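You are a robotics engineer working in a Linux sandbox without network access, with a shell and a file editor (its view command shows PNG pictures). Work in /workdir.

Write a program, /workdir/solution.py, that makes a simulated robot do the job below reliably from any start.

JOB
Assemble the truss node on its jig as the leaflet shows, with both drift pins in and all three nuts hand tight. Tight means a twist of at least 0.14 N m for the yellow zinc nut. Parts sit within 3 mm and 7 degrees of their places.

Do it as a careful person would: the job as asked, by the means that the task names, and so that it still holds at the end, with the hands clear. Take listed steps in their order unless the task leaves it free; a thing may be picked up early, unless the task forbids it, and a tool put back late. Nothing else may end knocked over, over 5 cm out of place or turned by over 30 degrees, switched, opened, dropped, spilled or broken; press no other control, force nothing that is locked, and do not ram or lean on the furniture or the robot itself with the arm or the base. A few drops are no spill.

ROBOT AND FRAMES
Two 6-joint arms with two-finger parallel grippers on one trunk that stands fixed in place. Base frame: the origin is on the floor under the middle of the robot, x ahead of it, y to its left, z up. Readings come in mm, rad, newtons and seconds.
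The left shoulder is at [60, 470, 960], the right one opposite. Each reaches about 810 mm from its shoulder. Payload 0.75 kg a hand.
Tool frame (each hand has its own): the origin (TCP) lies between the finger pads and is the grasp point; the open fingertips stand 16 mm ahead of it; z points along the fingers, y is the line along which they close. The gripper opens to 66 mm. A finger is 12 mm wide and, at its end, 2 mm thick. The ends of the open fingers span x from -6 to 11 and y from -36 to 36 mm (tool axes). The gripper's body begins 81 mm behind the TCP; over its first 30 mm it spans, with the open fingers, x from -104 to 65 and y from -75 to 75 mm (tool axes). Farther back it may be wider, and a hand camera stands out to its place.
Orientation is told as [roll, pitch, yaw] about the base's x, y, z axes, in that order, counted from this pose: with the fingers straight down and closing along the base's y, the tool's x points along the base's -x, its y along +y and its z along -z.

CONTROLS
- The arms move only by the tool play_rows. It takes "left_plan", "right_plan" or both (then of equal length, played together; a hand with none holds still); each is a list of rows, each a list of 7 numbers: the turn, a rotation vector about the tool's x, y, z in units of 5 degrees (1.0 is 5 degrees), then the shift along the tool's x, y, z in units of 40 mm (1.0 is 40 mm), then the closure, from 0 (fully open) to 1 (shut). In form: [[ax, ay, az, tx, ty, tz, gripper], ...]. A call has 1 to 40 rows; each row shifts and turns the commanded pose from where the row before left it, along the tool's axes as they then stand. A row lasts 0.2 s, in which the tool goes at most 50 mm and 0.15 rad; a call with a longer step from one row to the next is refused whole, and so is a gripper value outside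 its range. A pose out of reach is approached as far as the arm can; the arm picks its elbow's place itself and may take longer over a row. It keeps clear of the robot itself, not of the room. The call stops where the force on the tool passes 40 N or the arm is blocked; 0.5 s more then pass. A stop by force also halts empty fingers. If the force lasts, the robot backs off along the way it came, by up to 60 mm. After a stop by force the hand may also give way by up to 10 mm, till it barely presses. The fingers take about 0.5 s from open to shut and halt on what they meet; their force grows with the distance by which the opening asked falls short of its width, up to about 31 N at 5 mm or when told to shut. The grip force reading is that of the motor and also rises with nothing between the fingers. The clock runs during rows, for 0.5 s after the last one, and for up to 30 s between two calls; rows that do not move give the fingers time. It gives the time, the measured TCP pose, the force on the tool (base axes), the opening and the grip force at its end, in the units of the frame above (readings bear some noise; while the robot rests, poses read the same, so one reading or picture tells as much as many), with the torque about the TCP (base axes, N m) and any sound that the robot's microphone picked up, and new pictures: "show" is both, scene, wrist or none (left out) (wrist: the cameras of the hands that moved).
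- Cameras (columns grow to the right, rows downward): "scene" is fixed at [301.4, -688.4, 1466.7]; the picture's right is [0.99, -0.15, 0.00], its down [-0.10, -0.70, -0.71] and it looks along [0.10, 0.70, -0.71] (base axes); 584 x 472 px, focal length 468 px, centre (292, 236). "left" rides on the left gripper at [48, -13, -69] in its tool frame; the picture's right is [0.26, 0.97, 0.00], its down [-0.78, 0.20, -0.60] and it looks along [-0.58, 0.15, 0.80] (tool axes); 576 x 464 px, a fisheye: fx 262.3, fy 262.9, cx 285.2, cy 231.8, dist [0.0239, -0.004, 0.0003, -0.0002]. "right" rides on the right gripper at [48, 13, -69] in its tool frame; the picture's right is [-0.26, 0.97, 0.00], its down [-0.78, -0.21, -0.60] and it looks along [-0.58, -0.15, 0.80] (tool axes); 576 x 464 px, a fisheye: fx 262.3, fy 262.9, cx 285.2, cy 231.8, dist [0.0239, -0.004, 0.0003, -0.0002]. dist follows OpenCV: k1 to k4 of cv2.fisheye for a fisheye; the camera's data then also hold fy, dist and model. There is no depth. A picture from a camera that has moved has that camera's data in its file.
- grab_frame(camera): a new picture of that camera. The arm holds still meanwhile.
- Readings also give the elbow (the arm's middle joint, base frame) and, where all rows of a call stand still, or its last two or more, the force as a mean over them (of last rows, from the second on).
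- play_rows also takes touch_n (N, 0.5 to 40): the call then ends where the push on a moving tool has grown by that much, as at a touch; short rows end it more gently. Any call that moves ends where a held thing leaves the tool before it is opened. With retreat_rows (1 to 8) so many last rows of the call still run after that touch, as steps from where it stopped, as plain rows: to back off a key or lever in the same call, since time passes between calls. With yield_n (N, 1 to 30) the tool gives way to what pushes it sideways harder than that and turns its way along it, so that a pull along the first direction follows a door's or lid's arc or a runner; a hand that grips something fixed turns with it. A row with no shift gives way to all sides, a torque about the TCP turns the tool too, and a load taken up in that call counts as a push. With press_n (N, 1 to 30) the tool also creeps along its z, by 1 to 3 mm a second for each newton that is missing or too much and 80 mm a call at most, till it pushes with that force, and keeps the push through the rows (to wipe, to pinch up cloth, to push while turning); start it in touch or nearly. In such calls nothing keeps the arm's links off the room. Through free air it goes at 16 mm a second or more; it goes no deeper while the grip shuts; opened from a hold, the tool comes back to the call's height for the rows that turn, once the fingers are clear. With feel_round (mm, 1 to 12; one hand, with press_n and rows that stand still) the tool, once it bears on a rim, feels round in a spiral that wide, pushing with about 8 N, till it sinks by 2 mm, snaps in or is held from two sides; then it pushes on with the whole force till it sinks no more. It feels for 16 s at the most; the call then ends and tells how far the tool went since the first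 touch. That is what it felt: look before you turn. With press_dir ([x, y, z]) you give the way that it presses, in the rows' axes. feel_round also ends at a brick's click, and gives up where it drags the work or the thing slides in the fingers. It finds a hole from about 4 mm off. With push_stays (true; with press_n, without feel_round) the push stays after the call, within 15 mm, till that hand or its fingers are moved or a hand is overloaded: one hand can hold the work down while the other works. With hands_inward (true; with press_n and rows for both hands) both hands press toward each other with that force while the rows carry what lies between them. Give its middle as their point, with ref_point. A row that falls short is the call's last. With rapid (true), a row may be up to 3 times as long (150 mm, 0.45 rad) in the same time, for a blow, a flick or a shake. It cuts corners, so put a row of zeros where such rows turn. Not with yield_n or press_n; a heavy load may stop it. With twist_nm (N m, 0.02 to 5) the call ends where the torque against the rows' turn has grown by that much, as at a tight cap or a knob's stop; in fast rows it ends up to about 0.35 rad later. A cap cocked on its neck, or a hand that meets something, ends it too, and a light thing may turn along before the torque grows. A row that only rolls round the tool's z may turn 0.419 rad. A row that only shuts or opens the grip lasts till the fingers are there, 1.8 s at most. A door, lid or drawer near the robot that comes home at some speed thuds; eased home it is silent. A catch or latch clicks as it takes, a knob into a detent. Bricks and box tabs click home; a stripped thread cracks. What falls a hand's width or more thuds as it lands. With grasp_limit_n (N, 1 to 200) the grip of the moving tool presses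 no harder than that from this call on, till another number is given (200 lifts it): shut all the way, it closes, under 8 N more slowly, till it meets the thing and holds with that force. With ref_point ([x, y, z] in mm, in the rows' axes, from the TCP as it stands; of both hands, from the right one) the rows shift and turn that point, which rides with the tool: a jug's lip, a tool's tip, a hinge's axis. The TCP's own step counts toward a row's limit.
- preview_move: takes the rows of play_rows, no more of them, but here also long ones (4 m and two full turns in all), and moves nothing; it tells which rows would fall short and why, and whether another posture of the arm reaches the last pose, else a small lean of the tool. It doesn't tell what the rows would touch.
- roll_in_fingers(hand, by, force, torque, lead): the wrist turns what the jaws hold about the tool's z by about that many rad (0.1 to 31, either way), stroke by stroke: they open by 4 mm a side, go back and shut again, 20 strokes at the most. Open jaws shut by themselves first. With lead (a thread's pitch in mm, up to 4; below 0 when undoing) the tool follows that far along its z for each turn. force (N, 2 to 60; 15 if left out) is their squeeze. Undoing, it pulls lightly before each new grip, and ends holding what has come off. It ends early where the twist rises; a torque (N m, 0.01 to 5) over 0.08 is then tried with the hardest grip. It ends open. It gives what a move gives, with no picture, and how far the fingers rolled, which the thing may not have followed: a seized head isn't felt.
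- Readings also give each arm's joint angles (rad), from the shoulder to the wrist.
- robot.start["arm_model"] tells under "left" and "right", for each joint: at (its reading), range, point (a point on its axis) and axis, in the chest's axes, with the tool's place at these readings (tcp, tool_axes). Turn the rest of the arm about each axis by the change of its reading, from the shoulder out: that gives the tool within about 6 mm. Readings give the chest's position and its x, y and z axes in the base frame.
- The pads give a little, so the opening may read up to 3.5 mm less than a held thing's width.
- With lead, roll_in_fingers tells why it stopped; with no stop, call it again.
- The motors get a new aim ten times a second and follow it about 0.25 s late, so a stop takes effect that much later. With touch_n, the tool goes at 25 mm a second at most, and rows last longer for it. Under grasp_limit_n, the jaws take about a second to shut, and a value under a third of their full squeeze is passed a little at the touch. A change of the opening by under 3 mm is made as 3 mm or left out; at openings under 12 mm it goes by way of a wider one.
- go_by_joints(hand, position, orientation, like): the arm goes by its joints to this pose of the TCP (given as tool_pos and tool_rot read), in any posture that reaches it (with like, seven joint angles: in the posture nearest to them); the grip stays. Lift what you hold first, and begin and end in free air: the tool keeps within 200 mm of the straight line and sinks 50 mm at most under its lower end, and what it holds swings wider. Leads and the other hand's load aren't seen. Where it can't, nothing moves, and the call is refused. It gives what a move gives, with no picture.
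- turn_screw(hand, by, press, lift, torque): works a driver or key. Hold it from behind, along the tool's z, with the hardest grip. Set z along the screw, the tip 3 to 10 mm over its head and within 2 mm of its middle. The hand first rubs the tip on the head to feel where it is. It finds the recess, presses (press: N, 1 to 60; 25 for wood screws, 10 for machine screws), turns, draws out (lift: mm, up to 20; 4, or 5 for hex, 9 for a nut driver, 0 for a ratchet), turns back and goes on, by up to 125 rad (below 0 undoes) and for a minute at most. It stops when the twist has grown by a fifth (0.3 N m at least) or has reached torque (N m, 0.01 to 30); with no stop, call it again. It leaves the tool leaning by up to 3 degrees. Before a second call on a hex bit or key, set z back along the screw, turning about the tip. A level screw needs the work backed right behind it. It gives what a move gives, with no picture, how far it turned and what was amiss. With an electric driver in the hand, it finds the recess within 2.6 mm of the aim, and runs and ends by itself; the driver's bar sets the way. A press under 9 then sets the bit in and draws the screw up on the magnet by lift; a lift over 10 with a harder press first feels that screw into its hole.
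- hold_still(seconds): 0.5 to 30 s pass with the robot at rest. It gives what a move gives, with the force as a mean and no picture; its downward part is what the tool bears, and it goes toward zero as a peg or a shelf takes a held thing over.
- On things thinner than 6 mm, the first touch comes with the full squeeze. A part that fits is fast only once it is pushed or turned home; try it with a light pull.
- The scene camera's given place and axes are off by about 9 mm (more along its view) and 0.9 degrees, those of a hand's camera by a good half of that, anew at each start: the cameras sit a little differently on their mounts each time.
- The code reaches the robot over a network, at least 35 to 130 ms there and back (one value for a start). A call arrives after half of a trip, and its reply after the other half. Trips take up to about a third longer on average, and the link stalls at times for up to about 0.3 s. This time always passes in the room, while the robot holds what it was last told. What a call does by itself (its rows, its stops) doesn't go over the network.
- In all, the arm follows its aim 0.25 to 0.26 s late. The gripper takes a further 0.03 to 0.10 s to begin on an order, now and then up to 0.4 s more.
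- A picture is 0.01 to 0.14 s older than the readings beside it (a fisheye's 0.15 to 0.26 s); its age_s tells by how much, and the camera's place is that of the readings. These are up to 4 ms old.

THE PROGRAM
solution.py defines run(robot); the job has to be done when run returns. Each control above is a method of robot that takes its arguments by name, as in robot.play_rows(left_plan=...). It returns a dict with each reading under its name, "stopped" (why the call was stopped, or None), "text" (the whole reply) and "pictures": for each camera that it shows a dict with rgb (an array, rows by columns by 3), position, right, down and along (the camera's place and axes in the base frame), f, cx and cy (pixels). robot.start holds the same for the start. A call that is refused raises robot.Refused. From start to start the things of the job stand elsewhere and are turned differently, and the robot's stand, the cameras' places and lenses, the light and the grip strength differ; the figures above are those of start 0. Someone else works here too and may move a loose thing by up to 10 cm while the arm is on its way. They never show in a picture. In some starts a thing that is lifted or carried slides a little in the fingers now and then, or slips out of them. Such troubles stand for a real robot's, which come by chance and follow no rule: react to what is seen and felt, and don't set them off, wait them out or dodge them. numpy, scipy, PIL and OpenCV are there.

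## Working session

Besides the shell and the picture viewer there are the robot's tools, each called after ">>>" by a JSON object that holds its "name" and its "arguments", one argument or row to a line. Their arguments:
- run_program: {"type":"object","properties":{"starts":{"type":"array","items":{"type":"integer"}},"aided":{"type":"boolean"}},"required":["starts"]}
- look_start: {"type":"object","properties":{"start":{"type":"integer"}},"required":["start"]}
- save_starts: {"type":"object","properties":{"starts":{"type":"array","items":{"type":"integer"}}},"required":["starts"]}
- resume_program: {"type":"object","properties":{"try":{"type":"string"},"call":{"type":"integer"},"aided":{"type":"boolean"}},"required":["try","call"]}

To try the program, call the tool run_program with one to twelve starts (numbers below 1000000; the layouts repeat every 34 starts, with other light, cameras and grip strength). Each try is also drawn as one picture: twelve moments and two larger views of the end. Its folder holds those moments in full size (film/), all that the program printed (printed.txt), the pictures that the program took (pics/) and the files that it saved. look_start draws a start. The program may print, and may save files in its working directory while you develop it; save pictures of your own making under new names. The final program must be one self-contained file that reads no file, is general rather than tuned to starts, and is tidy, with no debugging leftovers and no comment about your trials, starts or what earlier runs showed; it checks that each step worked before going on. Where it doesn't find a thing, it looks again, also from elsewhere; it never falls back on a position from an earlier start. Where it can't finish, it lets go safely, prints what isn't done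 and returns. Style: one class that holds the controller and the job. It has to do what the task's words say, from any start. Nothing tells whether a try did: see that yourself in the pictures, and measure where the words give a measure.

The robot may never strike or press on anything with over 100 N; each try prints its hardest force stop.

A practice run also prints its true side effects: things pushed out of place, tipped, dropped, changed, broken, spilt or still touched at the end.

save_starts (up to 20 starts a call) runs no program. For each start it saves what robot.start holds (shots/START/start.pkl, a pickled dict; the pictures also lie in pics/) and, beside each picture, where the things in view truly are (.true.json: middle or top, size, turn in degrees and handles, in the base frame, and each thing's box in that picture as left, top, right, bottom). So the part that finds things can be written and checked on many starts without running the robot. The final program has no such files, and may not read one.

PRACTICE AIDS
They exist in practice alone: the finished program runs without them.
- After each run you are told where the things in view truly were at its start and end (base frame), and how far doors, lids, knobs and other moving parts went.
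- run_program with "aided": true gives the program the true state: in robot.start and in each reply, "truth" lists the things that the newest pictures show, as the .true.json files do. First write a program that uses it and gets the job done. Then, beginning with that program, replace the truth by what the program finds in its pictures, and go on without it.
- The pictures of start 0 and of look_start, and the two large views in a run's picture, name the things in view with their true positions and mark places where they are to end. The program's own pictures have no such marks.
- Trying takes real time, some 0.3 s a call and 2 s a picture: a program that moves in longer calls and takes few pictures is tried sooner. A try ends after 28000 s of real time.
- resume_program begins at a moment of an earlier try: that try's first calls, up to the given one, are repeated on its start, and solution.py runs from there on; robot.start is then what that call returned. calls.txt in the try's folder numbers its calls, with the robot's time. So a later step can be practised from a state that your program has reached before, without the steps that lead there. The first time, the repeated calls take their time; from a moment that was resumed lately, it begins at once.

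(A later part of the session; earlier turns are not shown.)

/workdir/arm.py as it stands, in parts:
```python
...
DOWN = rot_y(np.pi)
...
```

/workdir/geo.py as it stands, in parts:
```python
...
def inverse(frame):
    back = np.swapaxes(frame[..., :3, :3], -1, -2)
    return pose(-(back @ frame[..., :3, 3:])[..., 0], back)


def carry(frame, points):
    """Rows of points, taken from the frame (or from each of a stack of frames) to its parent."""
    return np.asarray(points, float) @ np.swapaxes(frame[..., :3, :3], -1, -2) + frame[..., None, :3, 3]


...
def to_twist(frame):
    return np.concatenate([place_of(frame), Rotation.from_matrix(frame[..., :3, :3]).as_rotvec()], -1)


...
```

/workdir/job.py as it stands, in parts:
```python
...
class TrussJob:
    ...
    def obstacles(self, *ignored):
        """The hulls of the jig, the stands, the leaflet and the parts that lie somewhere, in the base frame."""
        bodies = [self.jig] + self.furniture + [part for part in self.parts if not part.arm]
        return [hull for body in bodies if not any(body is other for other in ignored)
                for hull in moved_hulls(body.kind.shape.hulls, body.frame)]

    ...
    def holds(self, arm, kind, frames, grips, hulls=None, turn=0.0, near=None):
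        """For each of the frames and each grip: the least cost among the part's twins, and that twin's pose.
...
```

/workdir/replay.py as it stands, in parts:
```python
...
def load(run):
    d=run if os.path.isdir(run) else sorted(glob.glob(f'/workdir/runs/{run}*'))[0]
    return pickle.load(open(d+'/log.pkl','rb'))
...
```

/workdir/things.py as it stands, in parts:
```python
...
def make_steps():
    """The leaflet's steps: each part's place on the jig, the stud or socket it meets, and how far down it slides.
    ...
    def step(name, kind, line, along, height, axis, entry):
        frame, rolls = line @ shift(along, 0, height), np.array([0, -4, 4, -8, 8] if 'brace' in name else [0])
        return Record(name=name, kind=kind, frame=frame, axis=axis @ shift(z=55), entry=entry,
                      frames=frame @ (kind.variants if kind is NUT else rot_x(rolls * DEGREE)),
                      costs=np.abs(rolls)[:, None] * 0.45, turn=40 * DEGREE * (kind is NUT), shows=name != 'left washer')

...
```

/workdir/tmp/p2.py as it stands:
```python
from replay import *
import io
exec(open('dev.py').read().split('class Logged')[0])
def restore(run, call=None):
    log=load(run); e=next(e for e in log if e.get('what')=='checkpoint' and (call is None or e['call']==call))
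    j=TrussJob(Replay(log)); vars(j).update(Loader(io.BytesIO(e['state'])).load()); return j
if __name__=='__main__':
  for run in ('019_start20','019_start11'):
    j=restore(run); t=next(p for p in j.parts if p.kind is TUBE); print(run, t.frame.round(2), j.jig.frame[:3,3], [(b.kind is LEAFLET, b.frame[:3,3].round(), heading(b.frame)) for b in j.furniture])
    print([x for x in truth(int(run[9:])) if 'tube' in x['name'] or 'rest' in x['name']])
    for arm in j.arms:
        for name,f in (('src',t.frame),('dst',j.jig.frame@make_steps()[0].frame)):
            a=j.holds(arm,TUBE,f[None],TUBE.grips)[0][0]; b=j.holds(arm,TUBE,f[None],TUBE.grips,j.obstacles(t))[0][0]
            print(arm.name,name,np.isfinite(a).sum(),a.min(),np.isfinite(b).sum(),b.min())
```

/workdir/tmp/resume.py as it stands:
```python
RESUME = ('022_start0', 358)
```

>>> {"name": "run_program", "arguments": {
  "starts": [0,11,15,20]
}}

```text
start 0: the program ran to its end; ended at 207 s after 85 calls; force stops 0; side effects: node strut is still touched; picture: runs/026_start0/film.png
truly, at the start (base frame, mm): long flat brace middle [318.0, 353.0, 765.0], turned -98.0 degrees; short flat brace middle [402.0, 341.0, 765.0], turned -98.0 degrees; tube strut middle [624.0, 260.0, 757.0], turned 4.0 degrees; drift pin middle [476.0, -295.0, 792.0], turned -95.0 degrees; drift pin middle [469.0, -374.0, 792.0], turned -95.0 degrees; large washer middle [393.0, -269.0, 759.0], turned -95.0 degrees; large washer middle [388.0, -327.0, 759.0], turned -95.0 degrees; large washer middle [383.0, -384.0, 759.0], turned -95.0 degrees; yellow zinc nut middle [495.0, -41.0, 757.0], turned -89.0 degrees; yellow zinc nut middle [626.0, -175.0, 745.0], turned -173.0 degrees; yellow zinc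 nut middle [529.0, -93.0, 757.0], turned 176.0 degrees; brace rest middle [402.0, 341.0, 750.0], turned -98.0 degrees; fixings holder middle [390.0, -327.0, 760.0], turned -95.0 degrees
truly, at the end (base frame, mm): long flat brace middle [318.0, 353.0, 765.0], turned -98.0 degrees; short flat brace middle [402.0, 341.0, 765.0], turned -98.0 degrees; tube strut middle [339.0, -451.0, 948.0], turned 90.0 degrees; drift pin middle [469.0, -374.0, 792.0], turned -95.0 degrees; large washer middle [393.0, -269.0, 759.0], turned -95.0 degrees; large washer middle [388.0, -327.0, 759.0], turned -95.0 degrees; large washer middle [383.0, -384.0, 759.0], turned -95.0 degrees; yellow zinc nut middle [361.0, -169.0, 797.0], turned -119.0 degrees; yellow zinc nut middle [626.0, -175.0, 745.0], turned -173.0 degrees; yellow zinc nut middle [529.0, -93.0, 757.0], turned 176.0 degrees; brace rest middle [402.0, 341.0, 750.0], turned -98.0 degrees; fixings holder middle [390.0, -327.0, 760.0], turned -95.0 degrees
no way was found to handle the tube strut
no way was found to handle the tube strut
no way was found to handle the tube strut
no way was found to handle the tube strut
no way was found to handle the tube strut
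no way was found to handle the tube strut
no way was found to handle the tube strut
no way was found to handle the tube strut
no way was found to handle the tube strut
Not done: tube strut, long brace, short brace, left drift pin, right drift pin, middle washer, left washer, right washer, middle nut, left nut, right nut

start 11: the program ran to its end; ended at 628 s after 335 calls; force stops 0; side effects: node washer2 is still touched; picture: runs/026_start11/film.png
truly, at the start (base frame, mm): long flat brace middle [460.0, 472.0, 765.0], turned -95.0 degrees; short flat brace middle [544.0, 465.0, 765.0], turned -95.0 degrees; tube strut middle [682.0, 385.0, 757.0], turned -176.0 degrees; drift pin middle [626.0, -122.0, 792.0], turned -89.0 degrees; drift pin middle [628.0, -202.0, 792.0], turned -89.0 degrees; large washer middle [540.0, -106.0, 759.0], turned -89.0 degrees; large washer middle [542.0, -164.0, 759.0], turned -89.0 degrees; large washer middle [543.0, -222.0, 759.0], turned -89.0 degrees; yellow zinc nut middle [332.0, 82.0, 745.0], turned -143.0 degrees; yellow zinc nut middle [627.0, -299.0, 745.0], turned -43.0 degrees; yellow zinc nut middle [368.0, -119.0, 745.0], turned -121.0 degrees; brace rest middle [544.0, 465.0, 750.0], turned -95.0 degrees; truss node leaflet middle [839.0, 137.0, 873.0], turned -92.0 degrees
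truly, at the end (base frame, mm): long flat brace middle [524.0, 243.0, 780.0], turned -135.0 degrees; short flat brace middle [513.0, 27.0, 780.0], turned 135.0 degrees; tube strut middle [544.0, 131.0, 780.0], turned -90.0 degrees; drift pin middle [569.0, 289.0, 795.0], turned -105.0 degrees; drift pin middle [549.0, -8.0, 795.0], turned -68.0 degrees; large washer middle [485.0, 129.0, 786.0], turned -51.0 degrees; large washer middle [478.0, 197.0, 785.0], turned 143.0 degrees; large washer middle [326.0, -452.0, 933.0], turned -156.0 degrees; yellow zinc nut middle [332.0, 82.0, 745.0], turned -143.0 degrees; yellow zinc nut middle [627.0, -299.0, 745.0], turned -43.0 degrees; yellow zinc nut middle [368.0, -119.0, 745.0], turned -121.0 degrees; brace rest middle [544.0, 465.0, 750.0], turned -95.0 degrees; fixings holder middle [543.0, -165.0, 760.0], turned -89.0 degrees
no way was found to handle the washer
no way was found to handle the washer
no way was found to handle the washer
no way was found to handle the washer
no way was found to handle the washer
no way was found to handle the washer
no way was found to handle the washer
no way was found to handle the washer
no way was found to handle the washer
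no way was found to handle the washer
no way was found to handle the washer
Not done: right washer, middle nut, left nut, right nut

start 15: the program ran to its end; ended at 255 s after 143 calls; force stops 0; side effects: node short is still touched; picture: runs/026_start15/film.png
truly, at the start (base frame, mm): long flat brace middle [471.0, 292.0, 765.0], turned -80.0 degrees; short flat brace middle [555.0, 307.0, 765.0], turned -80.0 degrees; tube strut middle [708.0, 439.0, 757.0], turned 28.0 degrees; drift pin middle [595.0, -355.0, 792.0], turned -90.0 degrees; drift pin middle [595.0, -435.0, 792.0], turned -90.0 degrees; large washer middle [510.0, -337.0, 759.0], turned -90.0 degrees; large washer middle [510.0, -395.0, 759.0], turned -90.0 degrees; large washer middle [510.0, -453.0, 759.0], turned -90.0 degrees; yellow zinc nut middle [553.0, -148.0, 757.0], turned 145.0 degrees; yellow zinc nut middle [532.0, -536.0, 745.0], turned -14.0 degrees; yellow zinc nut middle [332.0, -269.0, 745.0], turned 105.0 degrees; brace rest middle [555.0, 307.0, 750.0], turned -80.0 degrees; fixings holder middle [513.0, -395.0, 760.0], turned -90.0 degrees
truly, at the end (base frame, mm): long flat brace middle [524.0, 44.0, 780.0], turned -135.0 degrees; short flat brace middle [330.0, 448.0, 935.0], turned 0.0 degrees; tube strut middle [544.0, -69.0, 780.0], turned 90.0 degrees; drift pin middle [595.0, -355.0, 792.0], turned -90.0 degrees; drift pin middle [595.0, -435.0, 792.0], turned -90.0 degrees; large washer middle [510.0, -337.0, 759.0], turned -90.0 degrees; large washer middle [510.0, -395.0, 759.0], turned -90.0 degrees; large washer middle [510.0, -453.0, 759.0], turned -90.0 degrees; yellow zinc nut middle [553.0, -148.0, 757.0], turned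 145.0 degrees; yellow zinc nut middle [532.0, -536.0, 745.0], turned -14.0 degrees; yellow zinc nut middle [332.0, -269.0, 745.0], turned 105.0 degrees; fixings holder middle [513.0, -395.0, 760.0], turned -90.0 degrees; brace rest middle [555.0, 307.0, 750.0], turned -80.0 degrees
no way was found to handle the short brace
no way was found to handle the short brace
no way was found to handle the short brace
no way was found to handle the short brace
no way was found to handle the short brace
no way was found to handle the short brace
no way was found to handle the short brace
no way was found to handle the short brace
no way was found to handle the short brace
no way was found to handle the short brace
no way was found to handle the short brace
Not done: short brace, left drift pin, right drift pin, middle washer, left washer, right washer, middle nut, left nut, right nut

start 20: the program ran to its end; ended at 496 s after 277 calls; force stops 0; side effects: node washer0 is still touched; picture: runs/026_start20/film.png
truly, at the start (base frame, mm): long flat brace middle [327.0, 325.0, 765.0], turned -92.0 degrees; short flat brace middle [411.0, 322.0, 765.0], turned -92.0 degrees; tube strut middle [743.0, 314.0, 757.0], turned 106.0 degrees; drift pin middle [569.0, -337.0, 792.0], turned -97.0 degrees; drift pin middle [560.0, -416.0, 792.0], turned -97.0 degrees; large washer middle [487.0, -309.0, 759.0], turned -97.0 degrees; large washer middle [480.0, -367.0, 759.0], turned -97.0 degrees; large washer middle [474.0, -424.0, 759.0], turned -97.0 degrees; yellow zinc nut middle [618.0, -179.0, 745.0], turned 59.0 degrees; yellow zinc nut middle [496.0, -229.0, 745.0], turned 179.0 degrees; yellow zinc nut middle [370.0, -408.0, 755.0], turned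 47.0 degrees; fixings holder middle [483.0, -367.0, 760.0], turned -97.0 degrees; brace rest middle [411.0, 322.0, 750.0], turned -92.0 degrees
truly, at the end (base frame, mm): long flat brace middle [474.0, 94.0, 780.0], turned 45.0 degrees; short flat brace middle [463.0, -122.0, 780.0], turned 135.0 degrees; tube strut middle [496.0, -19.0, 780.0], turned -90.0 degrees; drift pin middle [520.0, 141.0, 795.0], turned 41.0 degrees; drift pin middle [500.0, -157.0, 795.0], turned -71.0 degrees; large washer middle [319.0, -450.0, 933.0], turned -156.0 degrees; large washer middle [480.0, -367.0, 759.0], turned -97.0 degrees; large washer middle [474.0, -424.0, 759.0], turned -97.0 degrees; yellow zinc nut middle [618.0, -179.0, 745.0], turned 59.0 degrees; yellow zinc nut middle [496.0, -229.0, 745.0], turned 179.0 degrees; yellow zinc nut middle [370.0, -407.0, 755.0], turned 47.0 degrees; brace rest middle [411.0, 322.0, 750.0], turned -92.0 degrees; fixings holder middle [483.0, -367.0, 760.0], turned -97.0 degrees
no way was found to handle the washer
no way was found to handle the washer
no way was found to handle the washer
no way was found to handle the washer
no way was found to handle the washer
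no way was found to handle the washer
no way was found to handle the washer
no way was found to handle the washer
no way was found to handle the washer
Not done: middle washer, left washer, right washer, middle nut, left nut, right nut
```

```bash
cd /workdir; ls -l --time-style=full-iso runs/026*/log.pkl
```

```text
-rw-r--r-- 1 agent agent  8137184 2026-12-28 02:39:11.307352252 +0000 runs/026_start0/log.pkl
-rw-r--r-- 1 agent agent 28056752 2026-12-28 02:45:49.623366810 +0000 runs/026_start11/log.pkl
-rw-r--r-- 1 agent agent 12634457 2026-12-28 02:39:19.039352534 +0000 runs/026_start15/log.pkl
-rw-r--r-- 1 agent agent 24050516 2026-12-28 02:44:14.019363316 +0000 runs/026_start20/log.pkl
```

```bash
cd /workdir && python show.py 026_start0 28 90 | cut -c1-170 | grep -v "^   jig" | head -70 | tail -42
```

```text
   go place miss [ 1.25  2.55 -2.02] turn [-0.31 -0.41  0.03] z 767.5
   go place miss [ 3.61 -3.15  4.6 ] turn [ 0.65  0.7  -0.01] z 760.0
   go place miss [ 2.8  -1.8   3.39] turn [0.64 0.53 0.06] z 760.0
   go let_go miss [ 0.69 -1.06  3.14] turn [ 0.34  0.45 -0.01] z 808.4
== tube strut call 66 index 66
   plan tube strut held False right cost 3.73 -> tube strut [135.   0.  40.] toolz [-0.02  0.52 -0.85] took 2.2
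   inspect tube strut v71 share 0.71 n 133 change [ 4.69 -1.57 -0.63] at [288.16 -71.79 756.26] onjig [-73.31 -51.56  16.22] yaw 75.5 lean 7.1
   plan tube strut held False right cost 6.99 -> tube strut [135.   0.  40.] toolz [ 0.02  0.51 -0.86] took 4.1
   go pick miss [-0.98 -0.02 -0.75] turn [ 0.09 -0.26  0.13] z 782.2
   go settle miss [1.29 1.38 2.41] turn [-0.06  0.54  0.19] z 772.2
   go settle miss [1.82 0.08 0.49] turn [-0.34  0.3   0.  ] z 772.2
   go settle miss [ 0.7  -1.7  -1.12] turn [-0.17 -0.35  0.28] z 772.2
   go settle miss [-0.41 -0.73 -0.71] turn [-0.08 -0.27 -0.07] z 772.2
   go pick miss [-0.33  0.59  0.25] turn [ 0.08  0.25 -0.66] z 760.2
   go lift miss [1.46 2.57 2.32] turn [ 0.06  0.55 -0.32] z 795.3
   held tube strut v80 share 0.52 n 86 change [-2.82  0.11  2.66] [  0.31 -29.58   0.23] w 36.2
   plan tube strut held True right cost inf -> tube strut [135.   0.  40.] toolz [-0.  0.  1.] took 3.7
   mishap {}
   go lift miss [-0.13 -0.23  0.84] turn [-0.07  0.09 -0.03] z 832.5
== tube strut call 81 index 81
   plan tube strut held True right cost inf -> tube strut [135.   0.  40.] toolz [-0.  0.  1.] took 3.3
   mishap {}
== tube strut call 81 index 81
   plan tube strut held True right cost inf -> tube strut [135.   0.  40.] toolz [-0.  0.  1.] took 3.6
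   mishap {}
== tube strut call 81 index 81
   plan tube strut held True right cost inf -> tube strut [135.   0.  40.] toolz [-0.  0.  1.] took 3.7
   mishap {}
== tube strut call 81 index 81
   plan tube strut held True right cost inf -> tube strut [135.   0.  40.] toolz [-0.  0.  1.] took 3.6
   mishap {}
== tube strut call 81 index 81
   plan tube strut held True right cost inf -> tube strut [135.   0.  40.] toolz [-0.  0.  1.] took 3.6
   mishap {}
== tube strut call 81 index 81
   plan tube strut held True right cost inf -> tube strut [135.   0.  40.] toolz [-0.  0.  1.] took 3.6
   mishap {}
== tube strut call 81 index 81
   plan tube strut held True right cost inf -> tube strut [135.   0.  40.] toolz [-0.  0.  1.] took 3.7
   mishap {}
   noplan {'kind': 'tube strut'}
   mishap {}
```

```bash
cd /workdir && cat > tmp/p4.py <<'EOF'
__import__('sys').path.append('tmp')
from p2 import *
for run,k in (('026_start0',0),('026_start11',7),('026_start15',2),('026_start20',5)):
    call=[e['call'] for e in load(run) if e.get('what')=='checkpoint'][-1]
    j=restore(run,call); arm=next(a for a in j.arms if a.held); part=arm.held; step=make_steps()[k]
    print(run,to_twist(part.frame@DOWN*1)[:3].round(1),'tipz in part',carry(inverse(part.frame),[(-1.6,0,15.8),(8.4,0,15.8)]).round(1).tolist(), 'tool y', inverse(part.frame)[:3,1].round(2))
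    g=Record(frames=inverse(part.frame)[None],widths=np.array([part.width]))
    print('  ',j.holds(arm,part.kind,j.jig.frame@step.frames,g)[0].T,j.holds(arm,part.kind,j.jig.frame@step.frames,g,j.obstacles(part))[0].T)
EOF
python tmp/p4.py
```

```text
026_start0 [-9.   0.1  0.2] tipz in part [[17.2, 0.2, -1.5], [22.3, 0.4, 7.2]] tool y [ 0.01 -1.    0.01]
   [[1.5]] [[inf]]
026_start11 [ 3.7  0.  14.8] tipz in part [[-2.5, 4.5, 1.8], [1.8, -3.1, -3.2]] tool y [-0.87 -0.5   0.  ]
   [[0.03]] [[inf]]
026_start15 [ 2.5 -0.2 11.6] tipz in part [[4.7, 0.1, -3.5], [-5.1, 0.1, -5.1]] tool y [-0.    1.   -0.02]
   [[inf inf inf inf inf]] [[inf inf inf inf inf]]
026_start20 [ 4.5 -0.  11. ] tipz in part [[6.5, 3.7, -1.9], [-1.4, -0.7, -6.0]] tool y [-0.5   0.87  0.01]
   [[0.01]] [[inf]]
```

```bash
cd /workdir && python show.py 026_start0 44 66 | cut -c1-170 | grep -v "^   jig"; python views.py 026_start0 71 80 -s=1
```

```text
   go let_go miss [-0.92 -0.02 -0.81] turn [-0.09 -0.08 -0.23] z 854.6
== tube strut call 46 index 46
   plan tube strut held False left cost 7.86 -> None [-78.   -50.    16.85] toolz [ 0.2  -0.33 -0.92] took 6.3
   inspect tube strut v51 share 0.80 n 143 change [0.36 0.11 1.38] at [626.78 259.23 756.9 ] onjig [264.83 279.91  17.03] yaw 94.3 lean 0.1
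   plan tube strut held False left cost 8.03 -> None [-78.   -50.    16.85] toolz [ 0.19 -0.33 -0.93] took 2.9
   go pick miss [-0.13  0.34  0.18] turn [ 0.1  -0.11 -0.26] z 783.6
   go settle miss [ 0.26 -0.83  0.41] turn [0.15 0.26 0.11] z 773.6
   go pick miss [ 0.13 -0.27 -0.48] turn [ 0.06 -0.03  0.14] z 761.6
   go lift miss [ 3.3  -0.8   7.65] turn [0.54 0.22 0.13] z 796.3
   held tube strut v57 share 0.70 n 116 change [ 0.03 -0.08  0.41] [-0.19  0.19  0.4 ] w 33.3
   plan tube strut held True left cost 6.38 -> None [-78.   -50.    16.85] toolz [0. 0. 1.] took 2.0
   held tube strut v60 share 0.57 n 95 change [ 0.03 -0.04  0.09] [-0.82 -0.05 -0.28] w 33.3
   go place miss [ 1.25  2.55 -2.02] turn [-0.31 -0.41  0.03] z 767.5
   go place miss [ 3.61 -3.15  4.6 ] turn [ 0.65  0.7  -0.01] z 760.0
   go place miss [ 2.8  -1.8   3.39] turn [0.64 0.53 0.06] z 760.0
   go let_go miss [ 0.69 -1.06  3.14] turn [ 0.34  0.45 -0.01] z 808.4
== tube strut call 66 index 66
   plan tube strut held False right cost 3.73 -> tube strut [135.   0.  40.] toolz [-0.02  0.52 -0.85] took 2.2
```

View /workdir/tmp/o.png

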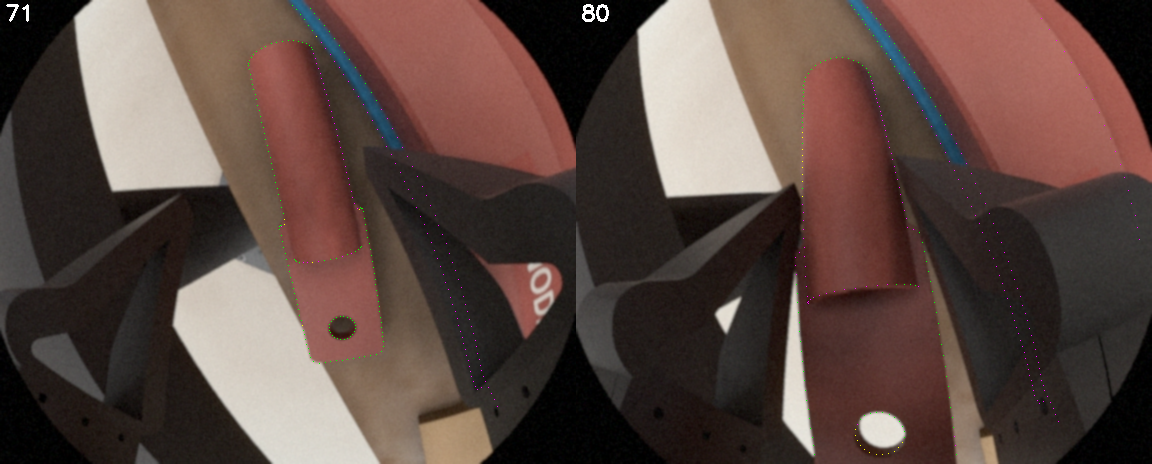

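```bash
cd /workdir && ls && wc -l *.py && cat mk.sh res.sh
```

```text
arm.py
base.py
dbg.py
dev.py
geo.py
job.py
kin.py
mk.sh
montage.py
old
pics
plot.py
replay.py
res.sh
runs
shots
show.py
solution.py
src
start0
things.py
tmp
views.py
vis.py
   126 arm.py
    43 base.py
    19 dbg.py
    98 dev.py
   240 geo.py
   860 job.py
    22 kin.py
    16 montage.py
    13 plot.py
    28 replay.py
    24 show.py
  1774 solution.py
   200 things.py
    19 views.py
   254 vis.py
  3736 total
#!/bin/bash
cd /workdir
{ cat geo.py; for f in vis.py arm.py things.py job.py; do tail -n +2 $f; done; cat /dev/null "$@"; } > solution.py
python -c "import ast;ast.parse(open('solution.py').read())"
#!/bin/bash
# res.sh RUN CALL [more files]: build a dev solution that restores that checkpoint
cd /workdir; echo "RESUME = ('$1', $2)" > tmp/resume.py; shift; shift; ./mk.sh dev.py tmp/resume.py "$@"
```

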